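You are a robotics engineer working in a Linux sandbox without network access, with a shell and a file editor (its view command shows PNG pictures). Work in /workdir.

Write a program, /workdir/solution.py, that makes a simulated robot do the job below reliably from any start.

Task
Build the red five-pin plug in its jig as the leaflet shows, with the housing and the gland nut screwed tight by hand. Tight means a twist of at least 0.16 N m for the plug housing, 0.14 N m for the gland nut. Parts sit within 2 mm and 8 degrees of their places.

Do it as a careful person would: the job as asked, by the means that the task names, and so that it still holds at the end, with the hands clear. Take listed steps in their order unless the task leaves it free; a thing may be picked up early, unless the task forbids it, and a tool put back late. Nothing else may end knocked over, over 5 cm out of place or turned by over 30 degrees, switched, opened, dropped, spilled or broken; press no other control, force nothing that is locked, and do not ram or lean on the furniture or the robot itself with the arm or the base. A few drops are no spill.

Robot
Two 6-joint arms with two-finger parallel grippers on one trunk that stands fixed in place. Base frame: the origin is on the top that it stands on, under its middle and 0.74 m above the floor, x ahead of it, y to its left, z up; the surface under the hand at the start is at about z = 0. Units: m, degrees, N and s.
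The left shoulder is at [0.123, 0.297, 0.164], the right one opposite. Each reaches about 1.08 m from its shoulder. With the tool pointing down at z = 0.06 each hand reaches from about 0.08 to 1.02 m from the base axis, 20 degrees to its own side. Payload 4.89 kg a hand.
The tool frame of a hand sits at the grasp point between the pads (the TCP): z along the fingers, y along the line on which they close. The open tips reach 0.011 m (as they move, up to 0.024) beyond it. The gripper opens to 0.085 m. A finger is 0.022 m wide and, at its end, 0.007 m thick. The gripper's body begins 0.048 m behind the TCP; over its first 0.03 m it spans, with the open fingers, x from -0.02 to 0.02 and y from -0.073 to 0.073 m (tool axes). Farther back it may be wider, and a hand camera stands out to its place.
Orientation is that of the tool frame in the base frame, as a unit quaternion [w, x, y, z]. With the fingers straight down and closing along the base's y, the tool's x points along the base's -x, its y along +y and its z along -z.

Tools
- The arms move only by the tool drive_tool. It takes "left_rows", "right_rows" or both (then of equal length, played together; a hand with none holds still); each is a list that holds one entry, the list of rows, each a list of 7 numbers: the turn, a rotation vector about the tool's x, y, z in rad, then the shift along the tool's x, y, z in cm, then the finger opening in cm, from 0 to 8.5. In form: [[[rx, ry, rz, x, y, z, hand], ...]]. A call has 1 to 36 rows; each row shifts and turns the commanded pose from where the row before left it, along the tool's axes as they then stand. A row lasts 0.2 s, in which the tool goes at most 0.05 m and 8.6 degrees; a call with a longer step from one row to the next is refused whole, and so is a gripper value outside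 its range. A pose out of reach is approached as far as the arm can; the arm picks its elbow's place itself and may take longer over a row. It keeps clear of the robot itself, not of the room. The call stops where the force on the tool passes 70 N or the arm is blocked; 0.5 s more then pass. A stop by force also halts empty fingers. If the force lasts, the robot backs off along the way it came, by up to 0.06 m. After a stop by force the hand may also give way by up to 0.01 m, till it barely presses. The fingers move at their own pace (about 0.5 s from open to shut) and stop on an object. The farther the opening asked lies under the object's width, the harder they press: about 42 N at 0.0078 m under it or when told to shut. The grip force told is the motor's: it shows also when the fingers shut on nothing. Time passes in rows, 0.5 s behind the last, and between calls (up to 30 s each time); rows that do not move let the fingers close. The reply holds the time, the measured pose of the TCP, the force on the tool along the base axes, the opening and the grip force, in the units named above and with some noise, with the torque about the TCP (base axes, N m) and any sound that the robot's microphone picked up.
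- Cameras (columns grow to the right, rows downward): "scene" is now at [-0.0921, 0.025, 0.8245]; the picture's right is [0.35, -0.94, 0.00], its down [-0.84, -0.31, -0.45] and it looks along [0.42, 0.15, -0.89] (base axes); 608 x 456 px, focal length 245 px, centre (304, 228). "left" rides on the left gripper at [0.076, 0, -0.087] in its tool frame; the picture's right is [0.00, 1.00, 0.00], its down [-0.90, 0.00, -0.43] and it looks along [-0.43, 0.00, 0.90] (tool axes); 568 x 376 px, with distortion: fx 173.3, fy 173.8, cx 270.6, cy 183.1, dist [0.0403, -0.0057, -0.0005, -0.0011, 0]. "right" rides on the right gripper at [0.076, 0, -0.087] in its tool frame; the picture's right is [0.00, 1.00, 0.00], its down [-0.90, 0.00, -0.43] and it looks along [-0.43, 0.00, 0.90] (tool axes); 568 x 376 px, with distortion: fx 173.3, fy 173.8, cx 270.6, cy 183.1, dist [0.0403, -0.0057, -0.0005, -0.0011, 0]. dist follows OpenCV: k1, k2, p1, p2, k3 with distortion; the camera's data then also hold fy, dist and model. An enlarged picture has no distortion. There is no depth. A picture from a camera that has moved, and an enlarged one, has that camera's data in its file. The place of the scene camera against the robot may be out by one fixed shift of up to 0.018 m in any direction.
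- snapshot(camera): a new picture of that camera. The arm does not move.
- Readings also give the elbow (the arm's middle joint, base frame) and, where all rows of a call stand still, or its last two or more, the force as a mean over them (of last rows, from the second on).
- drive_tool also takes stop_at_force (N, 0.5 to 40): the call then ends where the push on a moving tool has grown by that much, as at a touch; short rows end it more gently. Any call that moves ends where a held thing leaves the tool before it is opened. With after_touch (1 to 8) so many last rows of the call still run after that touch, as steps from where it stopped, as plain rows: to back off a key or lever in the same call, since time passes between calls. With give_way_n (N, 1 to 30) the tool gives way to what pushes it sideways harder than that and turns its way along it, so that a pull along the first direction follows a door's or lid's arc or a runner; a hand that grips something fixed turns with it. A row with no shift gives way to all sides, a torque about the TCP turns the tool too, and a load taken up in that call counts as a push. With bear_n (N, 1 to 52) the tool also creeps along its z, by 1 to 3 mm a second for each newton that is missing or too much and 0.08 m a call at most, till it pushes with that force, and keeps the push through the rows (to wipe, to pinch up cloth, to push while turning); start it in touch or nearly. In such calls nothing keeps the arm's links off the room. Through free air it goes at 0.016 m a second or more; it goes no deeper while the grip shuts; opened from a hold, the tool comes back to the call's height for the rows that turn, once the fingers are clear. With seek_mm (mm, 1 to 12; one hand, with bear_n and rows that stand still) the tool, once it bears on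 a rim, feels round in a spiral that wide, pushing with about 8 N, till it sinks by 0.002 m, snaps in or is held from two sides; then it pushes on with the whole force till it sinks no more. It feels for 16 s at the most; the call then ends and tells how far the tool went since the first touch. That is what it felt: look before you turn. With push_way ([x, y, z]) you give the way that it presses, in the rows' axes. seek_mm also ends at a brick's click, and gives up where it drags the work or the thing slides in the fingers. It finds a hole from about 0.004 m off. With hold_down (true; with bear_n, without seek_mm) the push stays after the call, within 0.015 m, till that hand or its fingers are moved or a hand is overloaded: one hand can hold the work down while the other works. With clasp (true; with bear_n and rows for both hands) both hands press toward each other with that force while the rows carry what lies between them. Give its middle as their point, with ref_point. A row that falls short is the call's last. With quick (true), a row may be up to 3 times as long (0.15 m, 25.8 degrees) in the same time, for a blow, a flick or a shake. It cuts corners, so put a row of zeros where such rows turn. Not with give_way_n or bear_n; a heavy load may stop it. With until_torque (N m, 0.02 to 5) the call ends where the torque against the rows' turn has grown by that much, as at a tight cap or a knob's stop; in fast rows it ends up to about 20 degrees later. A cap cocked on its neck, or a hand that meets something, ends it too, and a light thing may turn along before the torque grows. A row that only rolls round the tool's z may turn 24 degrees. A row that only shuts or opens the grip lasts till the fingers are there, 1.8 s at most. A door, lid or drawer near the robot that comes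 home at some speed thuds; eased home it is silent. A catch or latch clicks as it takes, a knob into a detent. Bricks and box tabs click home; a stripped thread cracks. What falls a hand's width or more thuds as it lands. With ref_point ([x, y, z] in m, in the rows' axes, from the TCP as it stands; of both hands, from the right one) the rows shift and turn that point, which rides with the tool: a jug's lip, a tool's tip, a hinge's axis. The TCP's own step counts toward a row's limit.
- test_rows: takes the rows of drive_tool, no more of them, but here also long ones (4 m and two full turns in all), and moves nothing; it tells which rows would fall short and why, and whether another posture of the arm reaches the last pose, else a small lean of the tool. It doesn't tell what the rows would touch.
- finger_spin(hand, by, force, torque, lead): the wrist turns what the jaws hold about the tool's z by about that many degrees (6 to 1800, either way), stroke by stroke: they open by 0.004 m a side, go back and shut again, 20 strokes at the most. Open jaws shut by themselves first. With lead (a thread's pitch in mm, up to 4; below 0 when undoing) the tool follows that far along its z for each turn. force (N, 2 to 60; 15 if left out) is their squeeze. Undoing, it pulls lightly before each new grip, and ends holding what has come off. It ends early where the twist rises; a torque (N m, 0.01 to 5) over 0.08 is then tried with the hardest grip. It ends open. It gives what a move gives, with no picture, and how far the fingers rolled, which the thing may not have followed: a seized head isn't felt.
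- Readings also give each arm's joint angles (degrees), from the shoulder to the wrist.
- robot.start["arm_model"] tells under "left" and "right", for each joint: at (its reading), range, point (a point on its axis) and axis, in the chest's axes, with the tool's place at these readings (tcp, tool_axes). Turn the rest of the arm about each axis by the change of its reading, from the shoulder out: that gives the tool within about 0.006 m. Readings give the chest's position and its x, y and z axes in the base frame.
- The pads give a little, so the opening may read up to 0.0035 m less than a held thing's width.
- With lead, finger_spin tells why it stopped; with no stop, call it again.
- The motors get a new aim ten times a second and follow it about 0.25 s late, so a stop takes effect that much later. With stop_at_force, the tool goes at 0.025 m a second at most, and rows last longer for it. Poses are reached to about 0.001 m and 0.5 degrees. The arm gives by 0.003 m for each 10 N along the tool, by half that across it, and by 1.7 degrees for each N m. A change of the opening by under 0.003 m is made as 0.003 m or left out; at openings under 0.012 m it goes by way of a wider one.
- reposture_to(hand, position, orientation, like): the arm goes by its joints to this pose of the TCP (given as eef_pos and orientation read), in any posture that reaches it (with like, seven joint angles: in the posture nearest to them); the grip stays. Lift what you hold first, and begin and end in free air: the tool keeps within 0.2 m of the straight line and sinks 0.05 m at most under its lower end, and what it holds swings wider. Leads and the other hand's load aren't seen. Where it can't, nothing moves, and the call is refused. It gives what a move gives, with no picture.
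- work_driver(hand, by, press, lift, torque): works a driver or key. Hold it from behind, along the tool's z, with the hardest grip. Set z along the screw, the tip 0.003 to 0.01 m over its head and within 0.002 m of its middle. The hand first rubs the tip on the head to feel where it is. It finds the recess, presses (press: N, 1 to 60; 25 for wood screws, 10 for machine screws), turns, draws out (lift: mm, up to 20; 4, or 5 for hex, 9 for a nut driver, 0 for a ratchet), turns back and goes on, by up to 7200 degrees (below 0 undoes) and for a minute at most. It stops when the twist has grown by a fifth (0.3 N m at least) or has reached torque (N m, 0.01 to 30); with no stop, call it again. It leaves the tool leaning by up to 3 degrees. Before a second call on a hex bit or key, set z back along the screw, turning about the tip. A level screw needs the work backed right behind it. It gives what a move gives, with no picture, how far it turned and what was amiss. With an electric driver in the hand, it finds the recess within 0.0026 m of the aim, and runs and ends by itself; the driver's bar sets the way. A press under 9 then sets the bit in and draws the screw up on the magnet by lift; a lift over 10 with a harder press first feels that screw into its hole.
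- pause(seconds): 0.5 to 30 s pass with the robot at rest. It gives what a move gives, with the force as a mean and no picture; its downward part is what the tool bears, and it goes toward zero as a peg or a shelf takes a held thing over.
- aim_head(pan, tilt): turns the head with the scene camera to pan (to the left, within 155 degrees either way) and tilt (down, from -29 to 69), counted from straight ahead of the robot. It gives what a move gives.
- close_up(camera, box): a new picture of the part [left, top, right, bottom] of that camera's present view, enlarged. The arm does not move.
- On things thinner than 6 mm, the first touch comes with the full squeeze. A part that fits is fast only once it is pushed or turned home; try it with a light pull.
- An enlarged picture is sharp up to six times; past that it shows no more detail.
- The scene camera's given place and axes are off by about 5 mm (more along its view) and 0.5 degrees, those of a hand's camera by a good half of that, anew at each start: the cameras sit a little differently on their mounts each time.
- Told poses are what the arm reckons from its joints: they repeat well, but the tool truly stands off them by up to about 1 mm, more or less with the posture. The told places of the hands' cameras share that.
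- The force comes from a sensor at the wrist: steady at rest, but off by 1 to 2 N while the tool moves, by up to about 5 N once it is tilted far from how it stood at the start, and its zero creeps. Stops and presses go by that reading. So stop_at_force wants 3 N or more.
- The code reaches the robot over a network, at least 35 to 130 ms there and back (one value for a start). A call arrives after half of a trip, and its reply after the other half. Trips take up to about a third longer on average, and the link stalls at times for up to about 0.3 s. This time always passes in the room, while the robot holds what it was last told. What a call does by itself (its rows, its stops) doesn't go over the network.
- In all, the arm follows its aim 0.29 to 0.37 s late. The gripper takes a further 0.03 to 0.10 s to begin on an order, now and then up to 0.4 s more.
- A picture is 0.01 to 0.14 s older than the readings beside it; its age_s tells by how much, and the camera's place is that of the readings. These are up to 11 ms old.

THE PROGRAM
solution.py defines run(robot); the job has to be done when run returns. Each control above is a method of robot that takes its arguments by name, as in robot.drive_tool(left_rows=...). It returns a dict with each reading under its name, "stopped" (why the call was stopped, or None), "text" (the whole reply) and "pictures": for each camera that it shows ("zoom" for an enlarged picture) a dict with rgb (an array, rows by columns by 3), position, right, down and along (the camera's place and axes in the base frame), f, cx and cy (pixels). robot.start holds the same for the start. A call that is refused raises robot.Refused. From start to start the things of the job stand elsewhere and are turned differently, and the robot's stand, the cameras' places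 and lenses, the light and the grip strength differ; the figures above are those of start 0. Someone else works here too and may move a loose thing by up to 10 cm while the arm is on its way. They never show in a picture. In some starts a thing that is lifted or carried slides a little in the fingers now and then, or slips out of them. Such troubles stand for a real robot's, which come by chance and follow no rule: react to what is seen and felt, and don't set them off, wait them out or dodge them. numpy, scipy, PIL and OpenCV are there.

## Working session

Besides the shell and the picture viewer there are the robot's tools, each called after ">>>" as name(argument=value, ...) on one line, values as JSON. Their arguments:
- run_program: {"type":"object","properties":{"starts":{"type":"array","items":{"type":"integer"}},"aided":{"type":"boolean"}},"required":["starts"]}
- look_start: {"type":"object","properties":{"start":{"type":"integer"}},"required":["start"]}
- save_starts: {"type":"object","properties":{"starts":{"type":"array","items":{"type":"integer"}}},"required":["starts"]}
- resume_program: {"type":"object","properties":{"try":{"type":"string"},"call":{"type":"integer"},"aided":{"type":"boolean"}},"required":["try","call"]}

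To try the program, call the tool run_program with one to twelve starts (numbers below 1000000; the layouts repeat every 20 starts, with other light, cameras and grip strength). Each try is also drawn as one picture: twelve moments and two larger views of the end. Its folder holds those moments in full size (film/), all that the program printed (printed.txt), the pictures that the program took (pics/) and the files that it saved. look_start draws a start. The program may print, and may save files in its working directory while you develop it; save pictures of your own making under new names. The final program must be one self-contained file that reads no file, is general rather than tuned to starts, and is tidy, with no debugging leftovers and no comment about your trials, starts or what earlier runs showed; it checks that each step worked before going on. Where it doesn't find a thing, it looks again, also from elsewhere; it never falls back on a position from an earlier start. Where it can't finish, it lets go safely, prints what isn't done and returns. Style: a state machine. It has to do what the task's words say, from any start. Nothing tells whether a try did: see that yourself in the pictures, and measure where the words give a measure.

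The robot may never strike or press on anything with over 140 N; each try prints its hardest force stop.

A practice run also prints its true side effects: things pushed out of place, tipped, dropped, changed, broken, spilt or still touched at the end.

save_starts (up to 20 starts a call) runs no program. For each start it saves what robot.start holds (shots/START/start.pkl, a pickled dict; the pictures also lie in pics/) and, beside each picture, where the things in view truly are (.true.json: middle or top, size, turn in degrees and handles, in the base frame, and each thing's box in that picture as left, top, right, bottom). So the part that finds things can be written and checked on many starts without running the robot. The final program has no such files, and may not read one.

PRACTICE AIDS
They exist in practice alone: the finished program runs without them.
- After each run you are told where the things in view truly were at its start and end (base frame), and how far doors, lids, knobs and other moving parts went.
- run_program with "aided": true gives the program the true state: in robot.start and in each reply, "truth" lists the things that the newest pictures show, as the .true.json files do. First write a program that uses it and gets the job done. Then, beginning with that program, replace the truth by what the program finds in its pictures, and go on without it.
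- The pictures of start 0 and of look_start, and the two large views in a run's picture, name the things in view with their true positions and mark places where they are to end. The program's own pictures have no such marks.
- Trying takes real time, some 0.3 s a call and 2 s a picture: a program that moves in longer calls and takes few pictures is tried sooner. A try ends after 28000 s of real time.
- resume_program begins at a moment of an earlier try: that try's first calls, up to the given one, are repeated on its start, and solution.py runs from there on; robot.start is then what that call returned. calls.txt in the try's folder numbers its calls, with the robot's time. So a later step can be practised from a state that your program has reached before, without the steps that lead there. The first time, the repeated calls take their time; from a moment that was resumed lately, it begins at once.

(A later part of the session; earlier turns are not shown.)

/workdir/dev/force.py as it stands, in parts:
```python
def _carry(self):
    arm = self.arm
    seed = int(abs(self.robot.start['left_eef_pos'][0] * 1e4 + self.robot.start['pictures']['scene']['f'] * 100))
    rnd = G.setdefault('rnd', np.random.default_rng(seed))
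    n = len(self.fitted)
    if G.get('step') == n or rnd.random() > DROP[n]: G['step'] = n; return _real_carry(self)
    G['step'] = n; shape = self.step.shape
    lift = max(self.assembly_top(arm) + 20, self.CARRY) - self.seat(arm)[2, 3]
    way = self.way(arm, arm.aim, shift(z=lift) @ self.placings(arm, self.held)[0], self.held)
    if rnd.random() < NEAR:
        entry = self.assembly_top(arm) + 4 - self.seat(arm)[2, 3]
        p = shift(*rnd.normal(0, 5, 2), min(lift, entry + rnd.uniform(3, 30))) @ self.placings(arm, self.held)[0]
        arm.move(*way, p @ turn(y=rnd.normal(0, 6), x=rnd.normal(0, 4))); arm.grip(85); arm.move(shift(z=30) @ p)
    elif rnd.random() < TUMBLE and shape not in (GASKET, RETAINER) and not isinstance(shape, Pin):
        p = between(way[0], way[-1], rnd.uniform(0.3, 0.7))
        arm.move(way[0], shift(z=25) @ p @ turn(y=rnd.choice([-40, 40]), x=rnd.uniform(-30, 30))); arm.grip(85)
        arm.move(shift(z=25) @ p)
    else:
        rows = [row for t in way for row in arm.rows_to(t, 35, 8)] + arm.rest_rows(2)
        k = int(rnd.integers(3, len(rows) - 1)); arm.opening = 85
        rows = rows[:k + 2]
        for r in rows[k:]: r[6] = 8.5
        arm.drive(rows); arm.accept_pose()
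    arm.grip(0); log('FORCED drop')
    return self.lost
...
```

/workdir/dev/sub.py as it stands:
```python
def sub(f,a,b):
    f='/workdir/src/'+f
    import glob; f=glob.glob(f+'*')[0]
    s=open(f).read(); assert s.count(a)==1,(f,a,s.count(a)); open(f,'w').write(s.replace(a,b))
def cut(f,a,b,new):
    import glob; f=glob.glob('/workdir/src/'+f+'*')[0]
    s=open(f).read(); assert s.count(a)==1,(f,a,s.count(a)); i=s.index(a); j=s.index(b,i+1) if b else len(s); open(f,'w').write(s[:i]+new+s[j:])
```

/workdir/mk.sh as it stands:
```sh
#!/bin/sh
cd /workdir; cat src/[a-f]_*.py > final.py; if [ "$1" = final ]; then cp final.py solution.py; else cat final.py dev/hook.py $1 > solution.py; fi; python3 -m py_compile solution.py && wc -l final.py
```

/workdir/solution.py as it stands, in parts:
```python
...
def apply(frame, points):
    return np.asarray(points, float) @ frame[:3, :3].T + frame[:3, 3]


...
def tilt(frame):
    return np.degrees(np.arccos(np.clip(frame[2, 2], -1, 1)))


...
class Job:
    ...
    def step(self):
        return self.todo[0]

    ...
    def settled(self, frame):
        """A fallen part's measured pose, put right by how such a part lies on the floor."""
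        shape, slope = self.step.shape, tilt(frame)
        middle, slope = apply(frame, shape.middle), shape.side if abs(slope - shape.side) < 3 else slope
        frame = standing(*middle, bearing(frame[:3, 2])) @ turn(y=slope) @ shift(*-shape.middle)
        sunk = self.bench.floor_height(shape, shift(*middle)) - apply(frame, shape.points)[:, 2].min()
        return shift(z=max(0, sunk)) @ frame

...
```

```bash
cd /workdir && ./mk.sh final && awk 'length>120{print FILENAME": "FNR}' solution.py; python3 -m pyflakes solution.py 2>&1 | head; grep -n "truth\|open(\|pickle\|import \|time\." solution.py; cp -r src /tmp/src_053; cat src/c_vision.py
```

```text
1715 final.py
python3.13: No module named pyflakes
7:from collections import namedtuple
8:from dataclasses import dataclass
9:from itertools import product
11:import cv2
12:import numpy as np
13:from scipy.optimize import least_squares
14:from scipy.spatial.distance import cdist
15:from scipy.spatial.transform import Rotation
# ---------------------------------------------------------------- vision

CAMERA = shift(76.0, 0.0, -86.3) @ turn(y=-25.46) @ turn(z=90.0)
Sighting = namedtuple("Sighting", "score shape frame")


class View:
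    """An undistorted picture of a hand camera, with the hand's pose when it was taken."""

    def __init__(self, picture, tcp, gap, mount):
        self.rgb = cv2.GaussianBlur(picture["rgb"].astype(np.float32), (0, 0), 0.8)
        self.size = np.array(self.rgb.shape[1::-1])
        self.focal = picture["f"]
        self.middle = np.array([picture["cx"], picture["cy"]]) - 0.5
        axes = np.array([picture["right"], picture["down"], picture["along"]]).T
        self.tool = pose(tcp, Rotation.from_matrix(axes @ CAMERA[:3, :3].T).as_matrix())
        self.hand = hand_boxes(gap)[:-2]
        self.set_mount(mount)
        self.colours = self.name_colours()
        for box in self.hand:
            self.fill(self.colours, apply(self.tool, np.maximum(list(product(*box.T)), [-99, -99, -60])), NOTHING)

    def set_mount(self, mount):
        self.camera = self.tool @ CAMERA @ nudge(mount)
        self.eye = origin(self.camera)

    def name_colours(self):
        """Sorts the pixels by their colour ratios, and the grey ones by their brightness against the mat's."""
        red, green, blue = np.moveaxis(np.log(self.rgb + 4), -1, 0)
        warm, cool, level = red - green, blue - green, np.log(self.rgb.max(axis=2) + 4)
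        colours = np.select(
            [(warm > 0.5) & (cool > 0.03 - 0.38 * warm), warm > 0.42, (warm > -0.12) & (cool < -0.36),
             cool > 0.24, warm < -0.2], [RED, ORANGE, BRASS, BLUE, MAT], NOTHING).astype(np.uint8)
        gain = np.array([0, 0, 0.45, 0.7, 0.42, 0.7])
        plain = colours == NOTHING
        mat_level = np.median((level - gain[colours])[~plain]) if not plain.all() else np.log(110)
        colours[plain] = np.where(level[plain] < mat_level - 0.15, DARK, LIGHT)
        colours[plain & (warm < -0.11) & (cool < 0.03) & (abs(level - mat_level - 0.2) < 0.35)] = MAT
        colours[(level < mat_level - 1.0) | (colours == BLUE) & (level < mat_level - 0.05) & (cool < 0.48)] = DARK
        return colours

    def project(self, points):
        local = (points - self.eye) @ self.camera[:3, :3]
        return self.focal * local[..., :2] / np.maximum(local[..., 2:], 1.0) + self.middle

    def ray(self, pixels):
        pixels = (np.asarray(pixels, float) - self.middle) / self.focal
        return np.concatenate([pixels, np.ones_like(pixels[..., :1])], axis=-1) @ self.camera[:3, :3].T

    def on_level(self, pixels, height):
        """Where the rays through the pixels meet a level plane."""
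        ray = self.ray(pixels)
        return self.eye + ray * (height - self.eye[2]) / np.minimum(ray[..., 2:], -1e-3)

    def scale(self, point):
        """Pixels per mm at a point."""
        return self.focal / max((point - self.eye) @ self.camera[:3, 2], 1.0)

    def in_picture(self, points):
        pixels = self.project(points)
        return ((pixels > 2) & (pixels < self.size - 3)).all(axis=-1)

    def colours_at(self, points):
        """The colour seen toward each point; NOTHING where it is out of the picture or seen too flatly."""
        pixels = np.clip(np.round(self.project(points)), 0, self.size - 1).astype(int)
        steep = unit(self.eye - points)[..., 2] > 0.55
        return np.where(self.in_picture(points) & steep, self.colours[pixels[..., 1], pixels[..., 0]], NOTHING)

    def fill(self, image, points, value):
        """Paints the hull of the points into an image."""
        corners = np.clip(self.project(points), -4000, 4000)
        cv2.fillConvexPoly(image, cv2.convexHull(np.round(corners * 8).astype(np.int32)), value, shift=3)
        return image

    def hand_hides(self, points):
        eye = apply(inverse(self.tool), self.eye)
        rays = (apply(inverse(self.tool), points) - eye)[:, None, None] + 1e-9
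        crossings = (self.hand - eye) / rays
        enters, leaves = crossings.min(axis=2).max(axis=2), crossings.max(axis=2).min(axis=2)
        return ((enters < leaves) & (enters > 0) & (enters < 1)).any(axis=1)

    def sees(self, points, blockers=()):
        """Which points lie in the picture, hidden neither by the hand nor by (shape, pose) blockers."""
        seen = self.in_picture(points) & ~self.hand_hides(points)
        steps = np.r_[np.arange(0.5, 6, 0.7), np.arange(6, 90, 2.0)]
        for shape, frame in blockers:
            local, eye = apply(inverse(frame), points[seen]), apply(inverse(frame), self.eye)
            seen[seen] = ~shape.contains(local[:, None] + steps[:, None] * unit(eye - local)[:, None]).any(axis=1)
        return seen


class Edges:
    """The picture's edges that lie near the edges of a shape, searched across these."""

    def __init__(self, view, shape, frame, reach, blockers=()):
        points, tangents = shape.edges(apply(inverse(frame), view.eye))
        world = apply(frame, points)
        seen = view.sees(world, [(shape, frame), *blockers])
        self.view, self.points, self.scale = view, points[seen], view.scale(world.mean(axis=0))
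        self.pixels = view.project(world[seen])
        along = unit(view.project(apply(frame, self.points + 0.05 * tangents[seen])) - self.pixels)
        self.across = along[:, ::-1] * [1, -1]
        self.offsets = self.strengths = np.zeros((0, 5))
        if seen.any():
            self.find_peaks(along, reach * self.scale + 3)

    def find_peaks(self, along, reach):
        """Keeps for each point the five steepest changes of colour within `reach` pixels."""
        steps = np.arange(-np.ceil(reach), np.ceil(reach) + 0.1, 0.5)
        profile = 0
        for aside in (-1.2, 0, 1.2):
            grid = (self.pixels + aside * along)[:, None] + steps[:, None] * self.across[:, None]
            profile += cv2.remap(self.view.rgb, grid.astype(np.float32), None, cv2.INTER_CUBIC,
                                 borderMode=cv2.BORDER_REPLICATE) / 3
        slope = np.linalg.norm(profile[:, 3:] - profile[:, :-3], axis=2) / 1.5
        before, here, after = slope[:, :-2], slope[:, 1:-1], slope[:, 2:]
        peaks = np.where((here >= before) & (here > after), here, 0)
        offsets = steps[1:-4] + 0.75 + 0.25 * (before - after) / np.minimum(before - 2 * here + after, -1e-6)
        best = np.argsort(-peaks, axis=1)[:, :5]
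        peaks = np.take_along_axis(peaks, best, 1)
        self.offsets = np.where(peaks > 0, np.take_along_axis(offsets, best, 1), 1e3)
        self.strengths = peaks ** 2 / (peaks ** 2 + 25)

    def moved(self, frame):
        """How far, in pixels, each edge point goes across its edge with the shape in `frame`."""
        return ((self.view.project(apply(frame, self.points)) - self.pixels) * self.across).sum(axis=1)

    def match(self, moved, slack):
        """For each point, the best edge near it: how well it fits and where it lies."""
        width = max(0.8, slack * self.scale)
        fit = self.strengths * np.exp(-0.5 * ((moved[:, None] - self.offsets) / width) ** 2)
        rows, best = np.arange(len(moved)), fit.argmax(axis=1)
        return fit[rows, best], self.offsets[rows, best]


def fit_pose(views, shape, frame, freedom, blockers=(), pivot=None, tries=1500):
    """Fits a shape's edges to pictures. Returns its pose and the share of its edges found.

    `freedom` tells how far it may shift along and turn about the axes of `pivot`, which
    are the base's axes at the shape's middle unless given.
    """
    freedom = np.asarray(freedom, float)
    pivot = shift(*apply(frame, shape.middle)) if pivot is None else pivot
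    rest, free = inverse(pivot) @ frame, np.flatnonzero(freedom)
    basis = np.eye(6)[free] * freedom
    random = np.random.default_rng(0)
    values, support = np.zeros(len(free)), 0.0

    def placed(values):
        return pivot @ nudge(values @ basis) @ rest

    arm = np.linalg.norm(apply(rest, shape.points), axis=1).mean()
    span = np.linalg.norm(freedom[:3]) + np.radians(np.linalg.norm(freedom[3:])) * arm
    for share in (1.0, 0.35, 0.12, 0.0):
        found = [Edges(view, shape, placed(values), min(share * span, 8) + 0.5, blockers) for view in views]
        found = [edges for edges in found if len(edges.points) > 8]
        if not found:
            return frame, 0.0
        slopes = [np.array([edges.moved(placed(values + 0.01 * axis)) for axis in np.eye(len(free))]) * 100
                  for edges in found]
        slack = np.clip(share * span / 8, 0.15, 0.7)
        change = np.zeros(len(free))
        if share:
            trials = random.uniform(-share, share, (tries, len(free))) * random.uniform(0.3, 1, (tries, 1)) ** 0.5
            trials[0] = 0
            scores = 0
            for edges, slope in zip(found, slopes):
                some = random.permutation(len(edges.points))[:250]
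                width = max(0.8, slack * edges.scale)
                off = ((trials @ slope[:, some])[..., None] - edges.offsets[some]) / width
                scores += (edges.strengths[some] / (1 + off ** 2)).max(axis=-1).sum(axis=1)
            change = trials[np.argmax(scores)]
        for _ in range(5):
            normal, pull = np.eye(len(free)) * 4.0, -4.0 * values
            for edges, slope in zip(found, slopes):
                weights, offsets = edges.match(change @ slope, slack)
                weights = weights / max(1.0, 0.25 * edges.scale) ** 2
                normal += (slope * weights) @ slope.T
                pull += (slope * weights) @ offsets
            change = np.linalg.solve(normal, pull)
        values = values + change
        support = np.concatenate([edges.match(change @ slope, 0.2)[0] for edges, slope in zip(found, slopes)]).mean()
    return placed(values), float(support)


def best_turn(view, shape, frame, step):
    """Turns a keyed shape about its axis, in steps, to where its edges lie best on those of the picture."""
    def strength(turned):
        edges = Edges(view, shape, turned, 0.3)
        return edges.match(np.zeros(len(edges.points)), 0.25)[0].sum() / max(len(edges.points), 1)

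    return max((frame @ turn(z=angle) for angle in np.arange(0, 360 if step == shape.SECTOR else shape.SECTOR, step)),
               key=strength)


def measure(view, shape, frame, reach):
    """Fits a resting shape that is within `reach` of `frame`, however it is turned about its axis."""
    frame, support = fit_pose([view], shape.plain, frame, [reach, reach, 0, 0, 0, 0], tries=500)
    if shape.keyed and tilt(frame) < 10:
        for step in (4, shape.SECTOR):
            frame, support = fit_pose([view], shape, best_turn(view, shape, frame, step), [1, 1, 0, 0, 0, 4], tries=300)
    return frame, support


def paint(view, shape, frame):
    """The colours that a shape would show in a picture."""
    image = np.zeros(view.size[::-1], np.uint8)
    sections, eye = list(shape.sections()), apply(inverse(frame), view.eye)
    for points, colour in sections if eye[2] > shape.height / 2 else sections[::-1]:
        view.fill(image, apply(frame, points), colour)
    if eye[2] < 0 and len(shape.bore):
        view.fill(image, apply(frame, circle(*shape.bore[0], 20)[0]), SHADE)
    for rims in shape.openings():
        image[np.all([view.fill(np.zeros_like(image), apply(frame, rim), 1) for rim in rims], axis=0)] = NOTHING
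    return image


def looks_like(colours, colour):
    """Brass that gleams may look light."""
    return np.isin(colours, (BRASS, LIGHT)) if colour == GLEAM else colours == colour


def match_colours(view, shape, frame, reach=0):
    """How well the colours in and around a shape's outline fit, at best within `reach` pixels; and where."""
    image = paint(view, shape, frame)
    band = int(np.clip(np.ceil(2.5 * view.scale(origin(frame))), 3, 15))
    left, top, width, height = cv2.boundingRect(image)
    if min(width, height) < 3:
        return 0.0, np.zeros(2)
    pad = band + reach
    image = np.pad(image[top:top + height, left:left + width], band)
    seen = np.pad(view.colours, pad)[top:top + height + 2 * pad, left:left + width + 2 * pad]
    body = (image > 0).astype(np.uint8)
    around = (cv2.dilate(body, np.ones((2 * band + 1,) * 2)) - cv2.dilate(body, np.ones((3, 3)))).astype(np.float32)
    score, telling = 0, image[(image > 0) & (image != SHADE)]
    for colour in np.unique(telling):
        weights = (image == colour) / len(telling) - (colour == shape.colour) * around / around.sum()
        score += cv2.matchTemplate(np.float32(looks_like(seen, colour)), np.float32(weights), cv2.TM_CCORR)
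    _, best, _, place = cv2.minMaxLoc(score)
    return best, np.array(place) - reach


def spot(view, shape, rest, least=0.35):
    """Places where a shape shows in a picture, resting as `rest` does at the base's origin: (score, pose)."""
    middle = apply(rest, shape.middle)
    cell = int(max(20, 1.5 * shape.radius * view.scale(view.on_level(view.size / 2, middle[2]))))

    def placed(pixel):
        return shift(*(view.on_level(pixel, middle[2]) - middle)) @ rest

    found = []
    for row, column in product(range(0, view.size[1], cell), range(0, view.size[0], cell)):
        patch = view.colours[row:row + cell, column:column + cell]
        if looks_like(patch, shape.colour).sum() < 12:
            continue
        pixel = np.array([column, row]) + np.array(patch.shape[::-1]) / 2
        for reach in (cell // 2 + 4, 4):
            score, offset = match_colours(view, shape, placed(pixel), reach)
            pixel = pixel + offset
            if score < 0.7 * least:
                break
        if score >= least:
            found.append((score, placed(pixel)))
    return distinct(found, shape.radius)


def best_first(found):
    return sorted(found, key=lambda finding: -finding[0])


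def distinct(found, spacing):
    """The best of (score, pose) findings that lie close together, best first."""
    kept = []
    for score, frame in best_first(found):
        if all(apart(frame, other) > spacing for _, other in kept):
            kept.append((score, frame))
    return kept


def opened(mask, size, **options):
    """A mask without what is too small to hold a box of that size."""
    return cv2.morphologyEx(np.uint8(mask), cv2.MORPH_OPEN, np.ones(size), **options)


def patches(view, shape, known):
    """Patches of a shape's colour and size that none of the known (shape, pose) accounts for: (middle, breadth)."""
    expected = np.zeros_like(view.colours)
    for other, frame in known:
        image = paint(view, other, frame)
        expected[image > 0] = image[image > 0]
    mask = np.uint8(view.colours == shape.colour) > cv2.dilate(np.uint8(expected == shape.colour), np.ones((7, 7)))
    _, _, stats, middles = cv2.connectedComponentsWithStats(opened(mask, (2, 2)))
    scale = view.scale(view.on_level(view.size / 2, 0))
    return [(middle, max(width, height) / scale) for middle, (_, _, width, height, area) in zip(middles[1:], stats[1:])
            if 0.35 < area / (shape.radius * shape.height * scale ** 2) < 20]


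def meeting_point(views, pixels, near):
    """Where the rays through the pixels meet; a single ray is cut at the height of `near`."""
    normal, pull = 1e-3 * np.outer(UP, UP), 1e-3 * near * UP
    for view, pixel in zip(views, pixels):
        ray = unit(view.ray(pixel))
        across = np.eye(3) - np.outer(ray, ray)
        normal, pull = normal + across, pull + across @ view.eye
    return np.linalg.solve(normal, pull)


def match_attitude(views, shape, attitude, near, reach):
    """Where a shape in one attitude shows its colours best, within `reach` of a point: (score, pose)."""
    middle, rest = near, attitude @ shift(*-shape.middle)
    for within in (reach, 1.5):
        scores, offsets = zip(*(match_colours(view, shape, shift(*middle) @ rest, round(within * view.scale(near)))
                                for view in views))
        middle = meeting_point(views, [view.project(middle) + offset for view, offset in zip(views, offsets)], near)
    return np.mean(scores), shift(*middle) @ rest


def match_fallen(views, shape, near, reach):
    """The ways a shape may lie within `reach` of a point, by its colours: (score, pose), best first."""
    body = shape.plain if shape.keyed else shape
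    return best_first(match_attitude(views, body, attitude, near, reach) for attitude in shape.attitudes())


def fit_fallen(views, shape, near, blockers):
    """Finds from several sides how a shape lies near a point, in whatever attitude."""
    body = shape.plain if shape.keyed else shape

    def refit(frame):
        frame, support = fit_pose(views, body, frame, [2, 2, 3, 15, 15, 15], blockers, tries=600)
        return 2 * support + np.mean([match_colours(view, body, frame)[0] for view in views]), frame

    def neighbours(frame):
        attitude, middle = pose(rotation=frame[:3, :3]), apply(frame, shape.middle)
        swings = circle(10, 0, 8)[0]
        return best_first(match_attitude(views, body, attitude @ turn(*swing), middle, 8) for swing in swings)

    fits = best_first(refit(frame) for _, frame in match_fallen(views, shape, near, 25)[:16])
    for count in (4, 2, 1):
        fits = best_first(best_first([fit, refit(fit[1]), refit(neighbours(fit[1])[0][1])])[0] for fit in fits[:count])
    score, frame = fits[0]
    if shape.reversible and tilt(frame) > 90:
        frame = frame @ shift(*2 * shape.middle) @ turn(x=180)
    return Sighting(score, shape, frame)


def calibrate(views, jig):
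    """Finds how a camera sits on its mount from pictures of the jig. Returns mount, jig and the misfit."""
    frames = [fit_pose([view], JIG, fit_pose([view], JIG, jig, [8, 8, 0, 0, 0, 3])[0], [2, 2, 4, 0, 0, 1])[0]
              for view in views]
    values = np.zeros(10)

    def jig_at(values):
        return shift(*values[6:9]) @ jig @ turn(z=values[9])

    def misfits(values):
        result = []
        for view, edges, (weights, offsets) in zip(views, found, matches):
            view.set_mount(values[:6])
            result.append(((edges.moved(jig_at(values)) - offsets) / edges.scale)[weights > 0.3])
        return np.concatenate([*result, values[:3] * 0.05, values[3:6] * 0.3, values[8:9]])

    for slack in (0.4, 0.3, 0.2):
        found = [Edges(view, JIG, frame, 1.0) for view, frame in zip(views, frames)]
        matches = [edges.match(np.zeros(len(edges.points)), slack) for edges in found]
        values = least_squares(misfits, values, loss="soft_l1", f_scale=0.1).x
        misfit = np.median(np.abs(misfits(values)))
        frames = [jig_at(values)] * len(views)
    return values[:6], frames[0], misfit
```

```bash
cd /workdir && python3 - <<'EOF'
exec(open('/workdir/dev/sub.py').read())
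sub('f','''        shape, slope = self.step.shape, tilt(frame)
        middle, slope = apply(frame, shape.middle), shape.side if abs(slope - shape.side) < 3 else slope
''','''        shape = self.step.shape
        middle = apply(frame, shape.middle)
        slope = shape.side if abs(tilt(frame) - shape.side) < 3 else tilt(frame)
''')
EOF
./mk.sh final; rm -rf /tmp/src_053; cp -r src /tmp/src_053; md5sum solution.py
```

```text
1716 final.py
4e9fc9991c2f8266fb88eaa3df510396  solution.py
```

>>> run_program(starts=[212,213,214,215,216,217,218,219,220,221,222,223])

```text
start 212: the program ran to its end; ended at 641 s after 300 calls; force stops 0; side effects: none; picture: runs/053_start212/film.png
truly, at the start (base frame, m): plug shroud middle [0.336, 0.337, 0.031], turned -104.0 degrees; pin retainer middle [0.321, -0.042, 0.01], turned -94.0 degrees; gasket middle [0.256, 0.358, 0.007], turned -104.0 degrees; cable seal middle [0.316, -0.107, 0.013], turned -94.0 degrees; clamp ring middle [0.312, -0.159, 0.01], turned -94.0 degrees; plug housing middle [0.356, 0.42, 0.036], turned -104.0 degrees; five-pin plug leaflet middle [0.534, 0.034, 0.133], turned -94.0 degrees; gland tray middle [0.317, -0.097, 0.007], turned -94.0 degrees; pin holder middle [0.201, -0.052, 0.014], turned -92.0 degrees; housing tray middle [0.307, 0.389, 0.007], turned -104.0 degrees; scorched tier middle [0.33, -0.39, 0.021], turned -90.0 degrees
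truly, at the end (base frame, m): plug shroud middle [0.248, 0.15, 0.039], turned -89.0 degrees; gasket middle [0.249, 0.15, 0.052], turned -105.0 degrees; cable seal middle [0.25, 0.15, 0.118], turned -95.0 degrees; plug housing middle [0.25, 0.15, 0.087], turned -102.0 degrees; gland nut middle [0.25, 0.15, 0.123], turned -103.0 degrees; scorched tier middle [0.33, -0.39, 0.021], turned -90.0 degrees; gland tray middle [0.317, -0.097, 0.007], turned -94.0 degrees; housing tray middle [0.307, 0.389, 0.007], turned -104.0 degrees; tower lid middle [0.225, -0.39, 0.007], turned -90.0 degrees; pin holder middle [0.201, -0.052, 0.014], turned -92.0 degrees; socket tier middle [0.33, -0.49, 0.021], turned -90.0 degrees; five-pin plug leaflet middle [0.534, 0.034, 0.133], turned -94.0 degrees; charger tier middle [0.225, -0.49, 0.015], turned -90.0 degrees
shroud: fitted
gasket: fitted
earth pin: fitted
thin pin: fitted
thin pin: fitted
thin pin: fitted
thin pin: fitted
retainer: fitted
housing: fitted
cable seal: fitted
clamp ring: fitted
gland nut: fitted
The plug is built.

start 213: the program ran to its end; ended at 608 s after 291 calls; force stops 0; side effects: none; picture: runs/053_start213/film.png
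truly, at the start (base frame, m): plug shroud middle [0.209, 0.165, 0.031], turned -77.0 degrees; pin retainer middle [0.335, -0.145, 0.01], turned -90.0 degrees; gasket middle [0.128, 0.147, 0.007], turned -77.0 degrees; cable seal middle [0.335, -0.21, 0.013], turned -90.0 degrees; clamp ring middle [0.335, -0.262, 0.01], turned -90.0 degrees; thick earth pin middle [0.223, -0.21, 0.038], turned -78.0 degrees; plug housing middle [0.19, 0.247, 0.036], turned -77.0 degrees; gland nut middle [0.109, 0.232, 0.017], turned -77.0 degrees; five-pin plug leaflet middle [0.525, 0.047, 0.133], turned -96.0 degrees; scorched tier middle [0.33, -0.54, 0.021], turned -90.0 degrees; socket tier middle [0.33, -0.64, 0.021], turned -90.0 degrees; tower leaflet middle [0.564, -0.78, 0.133], turned -90.0 degrees; tower lid middle [0.225, -0.54, 0.007], turned -90.0 degrees; charger tier middle [0.225, -0.64, 0.015], turned -90.0 degrees; tower foot middle [0.255, -0.78, 0.07], turned -90.0 degrees; gland tray middle [0.335, -0.2, 0.007], turned -90.0 degrees
truly, at the end (base frame, m): plug shroud middle [0.248, 0.0, 0.039], turned -89.0 degrees; pin retainer middle [0.25, 0.0, 0.071], turned -89.0 degrees; gasket middle [0.25, 0.0, 0.052], turned -61.0 degrees; cable seal middle [0.25, -0.001, 0.118], turned -92.0 degrees; clamp ring middle [0.25, -0.001, 0.124], turned -91.0 degrees; plug housing middle [0.25, 0.0, 0.087], turned -61.0 degrees; gland nut middle [0.25, 0.0, 0.123], turned -17.0 degrees; scorched tier middle [0.33, -0.54, 0.021], turned -90.0 degrees; gland tray middle [0.335, -0.2, 0.007], turned -90.0 degrees; pin holder middle [0.223, -0.21, 0.014], turned -78.0 degrees; tower lid middle [0.225, -0.54, 0.007], turned -90.0 degrees; socket tier middle [0.33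, -0.64, 0.021], turned -90.0 degrees; housing tray middle [0.16, 0.197, 0.007], turned -77.0 degrees; charger tier middle [0.225, -0.64, 0.015], turned -90.0 degrees; electric cross screwdriver middle [0.289, 0.77, 0.159], turned -90.0 degrees
shroud: fitted
gasket: fitted
earth pin: fitted
thin pin: fitted
thin pin: fitted
thin pin: fitted
thin pin: fitted
retainer: fitted
housing: fitted
cable seal: fitted
clamp ring: fitted
gland nut: fitted
The plug is built.

start 214: the program ran to its end; ended at 608 s after 284 calls; force stops 0; side effects: none; picture: runs/053_start214/film.png
truly, at the start (base frame, m): plug shroud middle [0.308, 0.201, 0.031], turned -92.0 degrees; pin retainer middle [0.367, -0.159, 0.01], turned -86.0 degrees; gasket middle [0.226, 0.205, 0.007], turned -92.0 degrees; cable seal middle [0.371, -0.223, 0.013], turned -86.0 degrees; clamp ring middle [0.375, -0.275, 0.01], turned -86.0 degrees; plug housing middle [0.311, 0.286, 0.036], turned -92.0 degrees; gland nut middle [0.229, 0.292, 0.017], turned -92.0 degrees; five-pin plug leaflet middle [0.563, -0.021, 0.133], turned -86.0 degrees; scorched tier middle [0.38, -0.54, 0.021], turned -90.0 degrees; gland tray middle [0.371, -0.213, 0.007], turned -86.0 degrees; housing tray middle [0.27, 0.245, 0.007], turned -92.0 degrees; socket tier middle [0.38, -0.64, 0.021], turned -90.0 degrees; tower lid middle [0.275, -0.54, 0.007], turned -90.0 degrees
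truly, at the end (base frame, m): plug shroud middle [0.298, 0.0, 0.039], turned -91.0 degrees; pin retainer middle [0.3, 0.0, 0.071], turned -91.0 degrees; gasket middle [0.3, -0.001, 0.052], turned -95.0 degrees; cable seal middle [0.3, 0.0, 0.118], turned -86.0 degrees; clamp ring middle [0.3, 0.0, 0.124], turned -86.0 degrees; plug housing middle [0.3, 0.0, 0.087], turned -92.0 degrees; gland nut middle [0.3, 0.0, 0.123], turned -92.0 degrees; scorched tier middle [0.38, -0.54, 0.021], turned -90.0 degrees; housing tray middle [0.27, 0.245, 0.007], turned -92.0 degrees; tower lid middle [0.275, -0.54, 0.007], turned -90.0 degrees; gland tray middle [0.371, -0.213, 0.007], turned -86.0 degrees; socket tier middle [0.38, -0.64, 0.021], turned -90.0 degrees; charger tier middle [0.275, -0.64, 0.015], turned -90.0 degrees; electric cross screwdriver middle [0.339, 0.77, 0.159], turned -90.0 degrees
shroud: fitted
gasket: fitted
earth pin: fitted
thin pin: fitted
thin pin: fitted
thin pin: fitted
thin pin: fitted
retainer: fitted
housing: fitted
cable seal: fitted
clamp ring: fitted
gland nut: fitted
The plug is built.

start 215: the program ran to its end; ended at 655 s after 325 calls; force stops 0; side effects: none; picture: runs/053_start215/film.png
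truly, at the start (base frame, m): plug shroud middle [0.203, 0.131, 0.031], turned -99.0 degrees; pin retainer middle [0.269, -0.214, 0.01], turned -95.0 degrees; gasket middle [0.122, 0.146, 0.007], turned -99.0 degrees; cable seal middle [0.263, -0.278, 0.013], turned -95.0 degrees; clamp ring middle [0.259, -0.33, 0.01], turned -95.0 degrees; thick earth pin middle [0.133, -0.234, 0.038], turned -76.0 degrees; plug housing middle [0.216, 0.215, 0.036], turned -99.0 degrees; gland nut middle [0.136, 0.232, 0.017], turned -99.0 degrees; five-pin plug leaflet middle [0.463, 0.055, 0.133], turned -94.0 degrees; scorched tier middle [0.28, -0.59, 0.021], turned -90.0 degrees; socket tier middle [0.28, -0.69, 0.021], turned -90.0 degrees; tower leaflet middle [0.514, -0.83, 0.133], turned -90.0 degrees; gland tray middle [0.264, -0.269, 0.007], turned -95.0 degrees; charger tier middle [0.175, -0.69, 0.015], turned -90.0 degrees
truly, at the end (base frame, m): plug shroud middle [0.198, -0.05, 0.039], turned -92.0 degrees; pin retainer middle [0.2, -0.05, 0.071], turned -92.0 degrees; gasket middle [0.2, -0.05, 0.052], turned -102.0 degrees; cable seal middle [0.199, -0.051, 0.118], turned -99.0 degrees; clamp ring middle [0.199, -0.051, 0.124], turned -96.0 degrees; plug housing middle [0.2, -0.05, 0.087], turned -101.0 degrees; gland nut middle [0.2, -0.05, 0.123], turned -54.0 degrees; scorched tier middle [0.28, -0.59, 0.021], turned -90.0 degrees; gland tray middle [0.264, -0.269, 0.007], turned -95.0 degrees; five-pin plug leaflet middle [0.463, 0.055, 0.133], turned -94.0 degrees; housing tray middle [0.17, 0.18, 0.007], turned -99.0 degrees; tower lid middle [0.175, -0.59, 0.007], turned -90.0 degrees; socket tier middle [0.28, -0.69, 0.021], turned -90.0 degrees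; pin holder middle [0.133, -0.234, 0.014], turned -76.0 degrees; charger tier middle [0.175, -0.69, 0.015], turned -90.0 degrees
shroud: fitted
gasket: fitted
earth pin: fitted
thin pin: fitted
thin pin: fitted
thin pin: fitted
thin pin: fitted
retainer: fitted
housing: fitted
cable seal: fitted
clamp ring: fitted
gland nut: fitted
The plug is built.

start 216: the program ran to its end; ended at 592 s after 277 calls; force stops 0; side effects: none; picture: runs/053_start216/film.png
truly, at the start (base frame, m): plug shroud middle [0.322, 0.206, 0.031], turned -59.0 degrees; pin retainer middle [0.38, -0.127, 0.01], turned -82.0 degrees; gasket middle [0.251, 0.164, 0.007], turned -59.0 degrees; cable seal middle [0.39, -0.192, 0.013], turned -82.0 degrees; clamp ring middle [0.397, -0.243, 0.01], turned -82.0 degrees; plug housing middle [0.278, 0.279, 0.036], turned -59.0 degrees; gland nut middle [0.206, 0.239, 0.017], turned -59.0 degrees; five-pin plug leaflet middle [0.597, -0.116, 0.133], turned -93.0 degrees; gland tray middle [0.388, -0.182, 0.007], turned -82.0 degrees; housing tray middle [0.265, 0.222, 0.007], turned -59.0 degrees; scorched tier middle [0.38, -0.54, 0.021], turned -90.0 degrees; pin holder middle [0.202, -0.068, 0.014], turned -62.0 degrees
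truly, at the end (base frame, m): plug shroud middle [0.297, 0.0, 0.039], turned -90.0 degrees; pin retainer middle [0.3, 0.0, 0.071], turned -90.0 degrees; gasket middle [0.3, 0.0, 0.052], turned -57.0 degrees; cable seal middle [0.3, 0.0, 0.118], turned -82.0 degrees; clamp ring middle [0.3, 0.0, 0.124], turned -81.0 degrees; plug housing middle [0.3, 0.0, 0.087], turned -59.0 degrees; gland nut middle [0.3, 0.0, 0.123], turned -59.0 degrees; scorched tier middle [0.38, -0.54, 0.021], turned -90.0 degrees; tower lid middle [0.275, -0.54, 0.007], turned -90.0 degrees; housing tray middle [0.265, 0.222, 0.007], turned -59.0 degrees; gland tray middle [0.388, -0.182, 0.007], turned -82.0 degrees; socket tier middle [0.38, -0.64, 0.021], turned -90.0 degrees; charger tier middle [0.275, -0.64, 0.015], turned -90.0 degrees; electric cross screwdriver middle [0.339, 0.77, 0.159], turned -90.0 degrees; five-pin plug leaflet middle [0.597, -0.116, 0.133], turned -93.0 degrees
shroud: fitted
gasket: fitted
earth pin: fitted
thin pin: fitted
thin pin: fitted
thin pin: fitted
thin pin: fitted
retainer: fitted
housing: fitted
cable seal: fitted
clamp ring: fitted
gland nut: fitted
The plug is built.

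start 217: the program ran to its end; ended at 618 s after 283 calls; force stops 0; side effects: none; picture: runs/053_start217/film.png
truly, at the start (base frame, m): plug shroud middle [0.249, 0.146, 0.031], turned -86.0 degrees; pin retainer middle [0.255, -0.148, 0.01], turned -85.0 degrees; gasket middle [0.167, 0.141, 0.007], turned -86.0 degrees; cable seal middle [0.26, -0.213, 0.013], turned -85.0 degrees; clamp ring middle [0.264, -0.265, 0.01], turned -85.0 degrees; plug housing middle [0.242, 0.231, 0.036], turned -86.0 degrees; gland nut middle [0.16, 0.228, 0.017], turned -86.0 degrees; five-pin plug leaflet middle [0.454, 0.052, 0.133], turned -89.0 degrees; tower leaflet middle [0.514, -0.78, 0.133], turned -90.0 degrees
truly, at the end (base frame, m): plug shroud middle [0.198, 0.0, 0.039], turned -89.0 degrees; gasket middle [0.2, 0.0, 0.052], turned -84.0 degrees; cable seal middle [0.2, 0.0, 0.118], turned -100.0 degrees; plug housing middle [0.2, 0.0, 0.087], turned -84.0 degrees; gland nut middle [0.2, 0.0, 0.123], turned -70.0 degrees; scorched tier middle [0.28, -0.54, 0.021], turned -90.0 degrees; gland tray middle [0.26, -0.203, 0.007], turned -85.0 degrees; tower lid middle [0.175, -0.54, 0.007], turned -90.0 degrees; housing tray middle [0.205, 0.186, 0.007], turned -86.0 degrees; socket tier middle [0.28, -0.64, 0.021], turned -90.0 degrees; five-pin plug leaflet middle [0.454, 0.052, 0.133], turned -89.0 degrees; electric cross screwdriver middle [0.239, 0.77, 0.159], turned -90.0 degrees; charger tier middle [0.175, -0.64, 0.015], turned -90.0 degrees
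shroud: fitted
gasket: fitted
earth pin: fitted
thin pin: fitted
thin pin: fitted
thin pin: fitted
thin pin: fitted
retainer: fitted
housing: fitted
cable seal: fitted
clamp ring: fitted
gland nut: fitted
The plug is built.

start 218: the program ran to its end; ended at 603 s after 265 calls; force stops 0; side effects: none; picture: runs/053_start218/film.png
truly, at the start (base frame, m): plug shroud middle [0.341, 0.15, 0.031], turned -119.0 degrees; pin retainer middle [0.411, -0.164, 0.01], turned -110.0 degrees; gasket middle [0.269, 0.191, 0.007], turned -119.0 degrees; cable seal middle [0.389, -0.225, 0.013], turned -110.0 degrees; clamp ring middle [0.371, -0.274, 0.01], turned -110.0 degrees; plug housing middle [0.381, 0.225, 0.036], turned -119.0 degrees; gland nut middle [0.311, 0.267, 0.017], turned -119.0 degrees; five-pin plug leaflet middle [0.601, -0.009, 0.133], turned -93.0 degrees; scorched tier middle [0.38, -0.54, 0.021], turned -90.0 degrees; gland tray middle [0.392, -0.216, 0.007], turned -110.0 degrees; socket tier middle [0.38, -0.64, 0.021], turned -90.0 degrees; tower leaflet middle [0.614, -0.78, 0.133], turned -90.0 degrees; housing tray middle [0.326, 0.207, 0.007], turned -119.0 degrees
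truly, at the end (base frame, m): plug shroud middle [0.297, 0.0, 0.039], turned -89.0 degrees; pin retainer middle [0.3, 0.0, 0.071], turned -89.0 degrees; gasket middle [0.3, 0.001, 0.052], turned -117.0 degrees; cable seal middle [0.299, 0.0, 0.118], turned -107.0 degrees; clamp ring middle [0.299, -0.001, 0.124], turned -110.0 degrees; plug housing middle [0.3, 0.0, 0.087], turned -118.0 degrees; gland nut middle [0.3, 0.0, 0.123], turned -119.0 degrees; scorched tier middle [0.38, -0.54, 0.021], turned -90.0 degrees; tower lid middle [0.275, -0.54, 0.007], turned -90.0 degrees; gland tray middle [0.392, -0.216, 0.007], turned -110.0 degrees; housing tray middle [0.326, 0.207, 0.007], turned -119.0 degrees; socket tier middle [0.38, -0.64, 0.021], turned -90.0 degrees; charger tier middle [0.275, -0.64, 0.015], turned -90.0 degrees; pin holder middle [0.171, -0.163, 0.014], turned -122.0 degrees; electric cross screwdriver middle [0.339, 0.77, 0.159], turned -90.0 degrees; way bar (green end pushed in: it drives in; red: o middle [0.334, 0.77, 0.108], slid to 0.005 (shut -0.005, open 0.005)
truly, parts that move: way bar (green end pushed in: it drives in; red: o slides from -5 (shut) to 5 (open) mm: 5 at the start, 5 to 5 on the way, 5 at the end
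shroud: fitted
gasket: fitted
earth pin: fitted
thin pin: fitted
thin pin: fitted
thin pin: fitted
thin pin: fitted
retainer: fitted
housing: fitted
cable seal: fitted
clamp ring: fitted
gland nut: fitted
The plug is built.

start 219: the program ran to its end; ended at 588 s after 277 calls; force stops 0; side effects: none; picture: runs/053_start219/film.png
truly, at the start (base frame, m): plug shroud middle [0.31, 0.189, 0.031], turned -77.0 degrees; pin retainer middle [0.373, -0.174, 0.01], turned -103.0 degrees; gasket middle [0.229, 0.171, 0.007], turned -77.0 degrees; cable seal middle [0.358, -0.237, 0.013], turned -103.0 degrees; clamp ring middle [0.347, -0.288, 0.01], turned -103.0 degrees; thick earth pin middle [0.189, -0.16, 0.038], turned -60.0 degrees; plug housing middle [0.289, 0.272, 0.036], turned -77.0 degrees; gland nut middle [0.209, 0.256, 0.017], turned -77.0 degrees; five-pin plug leaflet middle [0.591, -0.019, 0.133], turned -85.0 degrees; gland tray middle [0.361, -0.228, 0.007], turned -103.0 degrees; scorched tier middle [0.38, -0.54, 0.021], turned -90.0 degrees; tower lid middle [0.275, -0.54, 0.007], turned -90.0 degrees; socket tier middle [0.38, -0.64, 0.021], turned -90.0 degrees; charger tier middle [0.275, -0.64, 0.015], turned -90.0 degrees; pin holder middle [0.189, -0.16, 0.014], turned -60.0 degrees
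truly, at the end (base frame, m): plug shroud middle [0.298, 0.0, 0.039], turned -90.0 degrees; pin retainer middle [0.3, 0.0, 0.071], turned -90.0 degrees; gasket middle [0.3, 0.0, 0.052], turned -76.0 degrees; cable seal middle [0.3, -0.001, 0.118], turned -118.0 degrees; plug housing middle [0.3, 0.0, 0.087], turned -77.0 degrees; gland nut middle [0.3, 0.0, 0.123], turned -76.0 degrees; scorched tier middle [0.38, -0.54, 0.021], turned -90.0 degrees; gland tray middle [0.361, -0.228, 0.007], turned -103.0 degrees; tower lid middle [0.275, -0.54, 0.007], turned -90.0 degrees; housing tray middle [0.26, 0.222, 0.007], turned -77.0 degrees; socket tier middle [0.38, -0.64, 0.021], turned -90.0 degrees; pin holder middle [0.189, -0.16, 0.014], turned -60.0 degrees; charger tier middle [0.275, -0.64, 0.015], turned -90.0 degrees; electric cross screwdriver middle [0.339, 0.77, 0.159], turned -90.0 degrees; way bar (green end pushed in: it drives in; red: o middle [0.334, 0.77, 0.108], slid to 0.005 (shut -0.005, open 0.005)
truly, parts that move: way bar (green end pushed in: it drives in; red: o slides from -5 (shut) to 5 (open) mm: 5 at the start, 5 to 5 on the way, 5 at the end
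shroud: fitted
gasket: fitted
earth pin: fitted
thin pin: fitted
thin pin: fitted
thin pin: fitted
thin pin: fitted
retainer: fitted
housing: fitted
cable seal: fitted
clamp ring: fitted
gland nut: fitted
The plug is built.

start 220: the program ran to its end; ended at 614 s after 343 calls; force stops 0; side effects: none; picture: runs/053_start220/film.png
truly, at the start (base frame, m): plug shroud middle [0.316, 0.352, 0.031], turned -99.0 degrees; pin retainer middle [0.373, -0.035, 0.01], turned -78.0 degrees; gasket middle [0.234, 0.367, 0.007], turned -99.0 degrees; cable seal middle [0.386, -0.099, 0.013], turned -78.0 degrees; clamp ring middle [0.397, -0.15, 0.01], turned -78.0 degrees; plug housing middle [0.329, 0.436, 0.036], turned -99.0 degrees; gland nut middle [0.248, 0.453, 0.017], turned -99.0 degrees; five-pin plug leaflet middle [0.588, 0.102, 0.133], turned -94.0 degrees; gland tray middle [0.384, -0.089, 0.007], turned -78.0 degrees; electric cross screwdriver middle [0.339, 0.92, 0.159], turned -90.0 degrees; way bar (green end pushed in: it drives in; red: o middle [0.334, 0.92, 0.108], slid to 0.005 (shut -0.005, open 0.005); pin holder middle [0.135, 0.109, 0.014], turned -76.0 degrees; electric cross screwdriver shaft middle [0.34, 0.92, 0.055], turned to 0.0 degrees (shut 0.0, open 360.0)
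truly, at the end (base frame, m): plug shroud middle [0.298, 0.15, 0.039], turned -89.0 degrees; gasket middle [0.3, 0.149, 0.052], turned -98.0 degrees; cable seal middle [0.3, 0.15, 0.118], turned -75.0 degrees; plug housing middle [0.3, 0.15, 0.087], turned -98.0 degrees; gland nut middle [0.3, 0.15, 0.123], turned -100.0 degrees; scorched tier middle [0.38, -0.39, 0.021], turned -90.0 degrees; housing tray middle [0.283, 0.401, 0.007], turned -99.0 degrees; gland tray middle [0.384, -0.089, 0.007], turned -78.0 degrees; tower lid middle [0.275, -0.39, 0.007], turned -90.0 degrees; socket tier middle [0.38, -0.49, 0.021], turned -90.0 degrees; charger tier middle [0.275, -0.49, 0.015], turned -90.0 degrees; electric cross screwdriver middle [0.339, 0.92, 0.159], turned -90.0 degrees; way bar (green end pushed in: it drives in; red: o middle [0.334, 0.92, 0.108], slid to 0.005 (shut -0.005, open 0.005)
truly, parts that move: way bar (green end pushed in: it drives in; red: o slides from -5 (shut) to 5 (open) mm: 5 at the start, 5 to 5 on the way, 5 at the end; electric cross screwdriver shaft turns from 0 (shut) to 360 (open) degrees: 0 at the start, 0 to 0 on the way, 0 at the end
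shroud: fitted
gasket: fitted
earth pin: fitted
thin pin: fitted
thin pin: fitted
thin pin: fitted
thin pin: fitted
retainer: fitted
housing: fitted
cable seal: fitted
clamp ring: fitted
gland nut: fitted
The plug is built.

start 221: the program ran to its end; ended at 635 s after 289 calls; force stops 0; side effects: none; picture: runs/053_start221/film.png
truly, at the start (base frame, m): plug shroud middle [0.397, 0.157, 0.031], turned -103.0 degrees; pin retainer middle [0.449, -0.138, 0.01], turned -100.0 degrees; gasket middle [0.317, 0.177, 0.007], turned -103.0 degrees; cable seal middle [0.438, -0.202, 0.013], turned -100.0 degrees; clamp ring middle [0.429, -0.253, 0.01], turned -100.0 degrees; plug housing middle [0.416, 0.24, 0.036], turned -103.0 degrees; gland nut middle [0.337, 0.261, 0.017], turned -103.0 degrees; five-pin plug leaflet middle [0.622, -0.002, 0.133], turned -90.0 degrees; scorched tier middle [0.38, -0.54, 0.021], turned -90.0 degrees; housing tray middle [0.367, 0.208, 0.007], turned -103.0 degrees; gland tray middle [0.44, -0.192, 0.007], turned -100.0 degrees; socket tier middle [0.38, -0.64, 0.021], turned -90.0 degrees; tower lid middle [0.275, -0.54, 0.007], turned -90.0 degrees; charger tier middle [0.275, -0.64, 0.015], turned -90.0 degrees; tower leaflet middle [0.614, -0.78, 0.133], turned -90.0 degrees
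truly, at the end (base frame, m): plug shroud middle [0.298, 0.0, 0.039], turned -89.0 degrees; pin retainer middle [0.3, 0.0, 0.071], turned -89.0 degrees; gasket middle [0.3, 0.0, 0.052], turned -102.0 degrees; cable seal middle [0.3, -0.001, 0.118], turned -102.0 degrees; clamp ring middle [0.299, 0.0, 0.124], turned -100.0 degrees; plug housing middle [0.3, 0.0, 0.087], turned -103.0 degrees; gland nut middle [0.3, 0.0, 0.123], turned -102.0 degrees; scorched tier middle [0.38, -0.54, 0.021], turned -90.0 degrees; tower lid middle [0.275, -0.54, 0.007], turned -90.0 degrees; housing tray middle [0.367, 0.208, 0.007], turned -103.0 degrees; pin holder middle [0.203, -0.205, 0.014], turned -122.0 degrees; gland tray middle [0.44, -0.192, 0.007], turned -100.0 degrees; socket tier middle [0.38, -0.64, 0.021], turned -90.0 degrees; charger tier middle [0.275, -0.64, 0.015], turned -90.0 degrees; electric cross screwdriver middle [0.339, 0.77, 0.159], turned -90.0 degrees
shroud: fitted
gasket: fitted
earth pin: fitted
thin pin: fitted
thin pin: fitted
thin pin: fitted
thin pin: fitted
retainer: fitted
housing: fitted
cable seal: fitted
clamp ring: fitted
gland nut: fitted
The plug is built.

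start 222: the program ran to its end; ended at 621 s after 280 calls; force stops 0; side effects: none; picture: runs/053_start222/film.png
truly, at the start (base frame, m): plug shroud middle [0.292, 0.161, 0.031], turned -63.0 degrees; pin retainer middle [0.358, -0.177, 0.01], turned -92.0 degrees; gasket middle [0.218, 0.124, 0.007], turned -63.0 degrees; cable seal middle [0.355, -0.242, 0.013], turned -92.0 degrees; clamp ring middle [0.354, -0.294, 0.01], turned -92.0 degrees; plug housing middle [0.253, 0.236, 0.036], turned -63.0 degrees; gland nut middle [0.178, 0.202, 0.017], turned -63.0 degrees; five-pin plug leaflet middle [0.579, -0.029, 0.133], turned -92.0 degrees; scorched tier middle [0.38, -0.54, 0.021], turned -90.0 degrees; socket tier middle [0.38, -0.64, 0.021], turned -90.0 degrees; gland tray middle [0.356, -0.232, 0.007], turned -92.0 degrees; tower lid middle [0.275, -0.54, 0.007], turned -90.0 degrees; charger tier middle [0.275, -0.64, 0.015], turned -90.0 degrees; tower leaflet middle [0.614, -0.78, 0.133], turned -90.0 degrees; housing tray middle [0.236, 0.181, 0.007], turned -63.0 degrees
truly, at the end (base frame, m): plug shroud middle [0.298, 0.0, 0.039], turned -92.0 degrees; pin retainer middle [0.3, 0.0, 0.071], turned -91.0 degrees; gasket middle [0.3, -0.001, 0.052], turned -63.0 degrees; cable seal middle [0.3, -0.001, 0.118], turned -143.0 degrees; clamp ring middle [0.301, -0.001, 0.124], turned -68.0 degrees; plug housing middle [0.3, 0.0, 0.087], turned -61.0 degrees; gland nut middle [0.3, 0.0, 0.123], turned -65.0 degrees; scorched tier middle [0.38, -0.54, 0.021], turned -90.0 degrees; gland tray middle [0.356, -0.232, 0.007], turned -92.0 degrees; tower lid middle [0.275, -0.54, 0.007], turned -90.0 degrees; housing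 tray middle [0.236, 0.181, 0.007], turned -63.0 degrees; socket tier middle [0.38, -0.64, 0.021], turned -90.0 degrees; charger tier middle [0.275, -0.64, 0.015], turned -90.0 degrees; pin holder middle [0.202, -0.145, 0.014], turned -78.0 degrees; electric cross screwdriver middle [0.339, 0.77, 0.159], turned -90.0 degrees; way bar (green end pushed in: it drives in; red: o middle [0.334, 0.77, 0.108], slid to 0.005 (shut -0.005, open 0.005)
truly, parts that move: way bar (green end pushed in: it drives in; red: o slides from -5 (shut) to 5 (open) mm: 5 at the start, 5 to 5 on the way, 5 at the end
shroud: fitted
gasket: fitted
earth pin: fitted
thin pin: fitted
thin pin: fitted
thin pin: fitted
thin pin: fitted
retainer: fitted
housing: fitted
cable seal: fitted
clamp ring: fitted
gland nut: fitted
The plug is built.

start 223: the program ran to its end; ended at 623 s after 319 calls; force stops 0; side effects: none; picture: runs/053_start223/film.png
truly, at the start (base frame, m): plug shroud middle [0.315, 0.295, 0.031], turned -77.0 degrees; pin retainer middle [0.316, -0.045, 0.01], turned -88.0 degrees; gasket middle [0.235, 0.276, 0.007], turned -77.0 degrees; cable seal middle [0.319, -0.11, 0.013], turned -88.0 degrees; clamp ring middle [0.321, -0.162, 0.01], turned -88.0 degrees; thick earth pin middle [0.122, -0.093, 0.038], turned -68.0 degrees; plug housing middle [0.295, 0.377, 0.036], turned -77.0 degrees; gland nut middle [0.214, 0.361, 0.017], turned -77.0 degrees; five-pin plug leaflet middle [0.512, 0.086, 0.133], turned -91.0 degrees; gland tray middle [0.318, -0.1, 0.007], turned -88.0 degrees; housing tray middle [0.266, 0.327, 0.007], turned -77.0 degrees; pin holder middle [0.122, -0.093, 0.014], turned -68.0 degrees
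truly, at the end (base frame, m): plug shroud middle [0.198, 0.1, 0.039], turned -89.0 degrees; pin retainer middle [0.2, 0.1, 0.071], turned -89.0 degrees; gasket middle [0.2, 0.1, 0.052], turned -79.0 degrees; cable seal middle [0.2, 0.1, 0.118], turned -85.0 degrees; clamp ring middle [0.2, 0.1, 0.124], turned -84.0 degrees; plug housing middle [0.2, 0.1, 0.087], turned -75.0 degrees; gland nut middle [0.2, 0.1, 0.123], turned -74.0 degrees; scorched tier middle [0.28, -0.44, 0.021], turned -90.0 degrees; housing tray middle [0.266, 0.327, 0.007], turned -77.0 degrees; gland tray middle [0.318, -0.1, 0.007], turned -88.0 degrees; tower lid middle [0.175, -0.44, 0.007], turned -90.0 degrees; socket tier middle [0.28, -0.54, 0.021], turned -90.0 degrees; pin holder middle [0.122, -0.093, 0.014], turned -68.0 degrees; electric cross screwdriver middle [0.239, 0.87, 0.159], turned -90.0 degrees; charger tier middle [0.175, -0.54, 0.015], turned -90.0 degrees
shroud: fitted
gasket: fitted
earth pin: fitted
thin pin: fitted
thin pin: fitted
thin pin: fitted
thin pin: fitted
retainer: fitted
housing: fitted
cable seal: fitted
clamp ring: fitted
gland nut: fitted
The plug is built.
```

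```bash
cd /workdir; for s in 212 213 214 215 216 217 218 219 220 221 222 223; do echo "== $s $(grep -c finger_spin runs/053_start$s/calls.txt) spins"; done | tr '\n' ' '; echo; grep -n "finger_spin" -A1 runs/053_start212/calls.txt | cut -c1-420; ls runs/053_start212 | head; ls runs/053_start212/pics | wc -l; ls runs/053_start212/pics | tail -6
```

```text
== 212 3 spins == 213 2 spins == 214 2 spins == 215 2 spins == 216 2 spins == 217 2 spins == 218 2 spins == 219 2 spins == 220 3 spins == 221 2 spins == 222 2 spins == 223 2 spins 
230:230 438.9 s finger_spin
231-231 440.0 s drive_tool
--
295:295 608.1 s finger_spin
296:296 629.9 s finger_spin
297-297 631.1 s drive_tool
calls.txt
film
film.png
pics
printed.txt
solution.py
116
322_zoom.json
322_zoom.png
328_zoom.json
328_zoom.png
341_zoom.json
341_zoom.png
```

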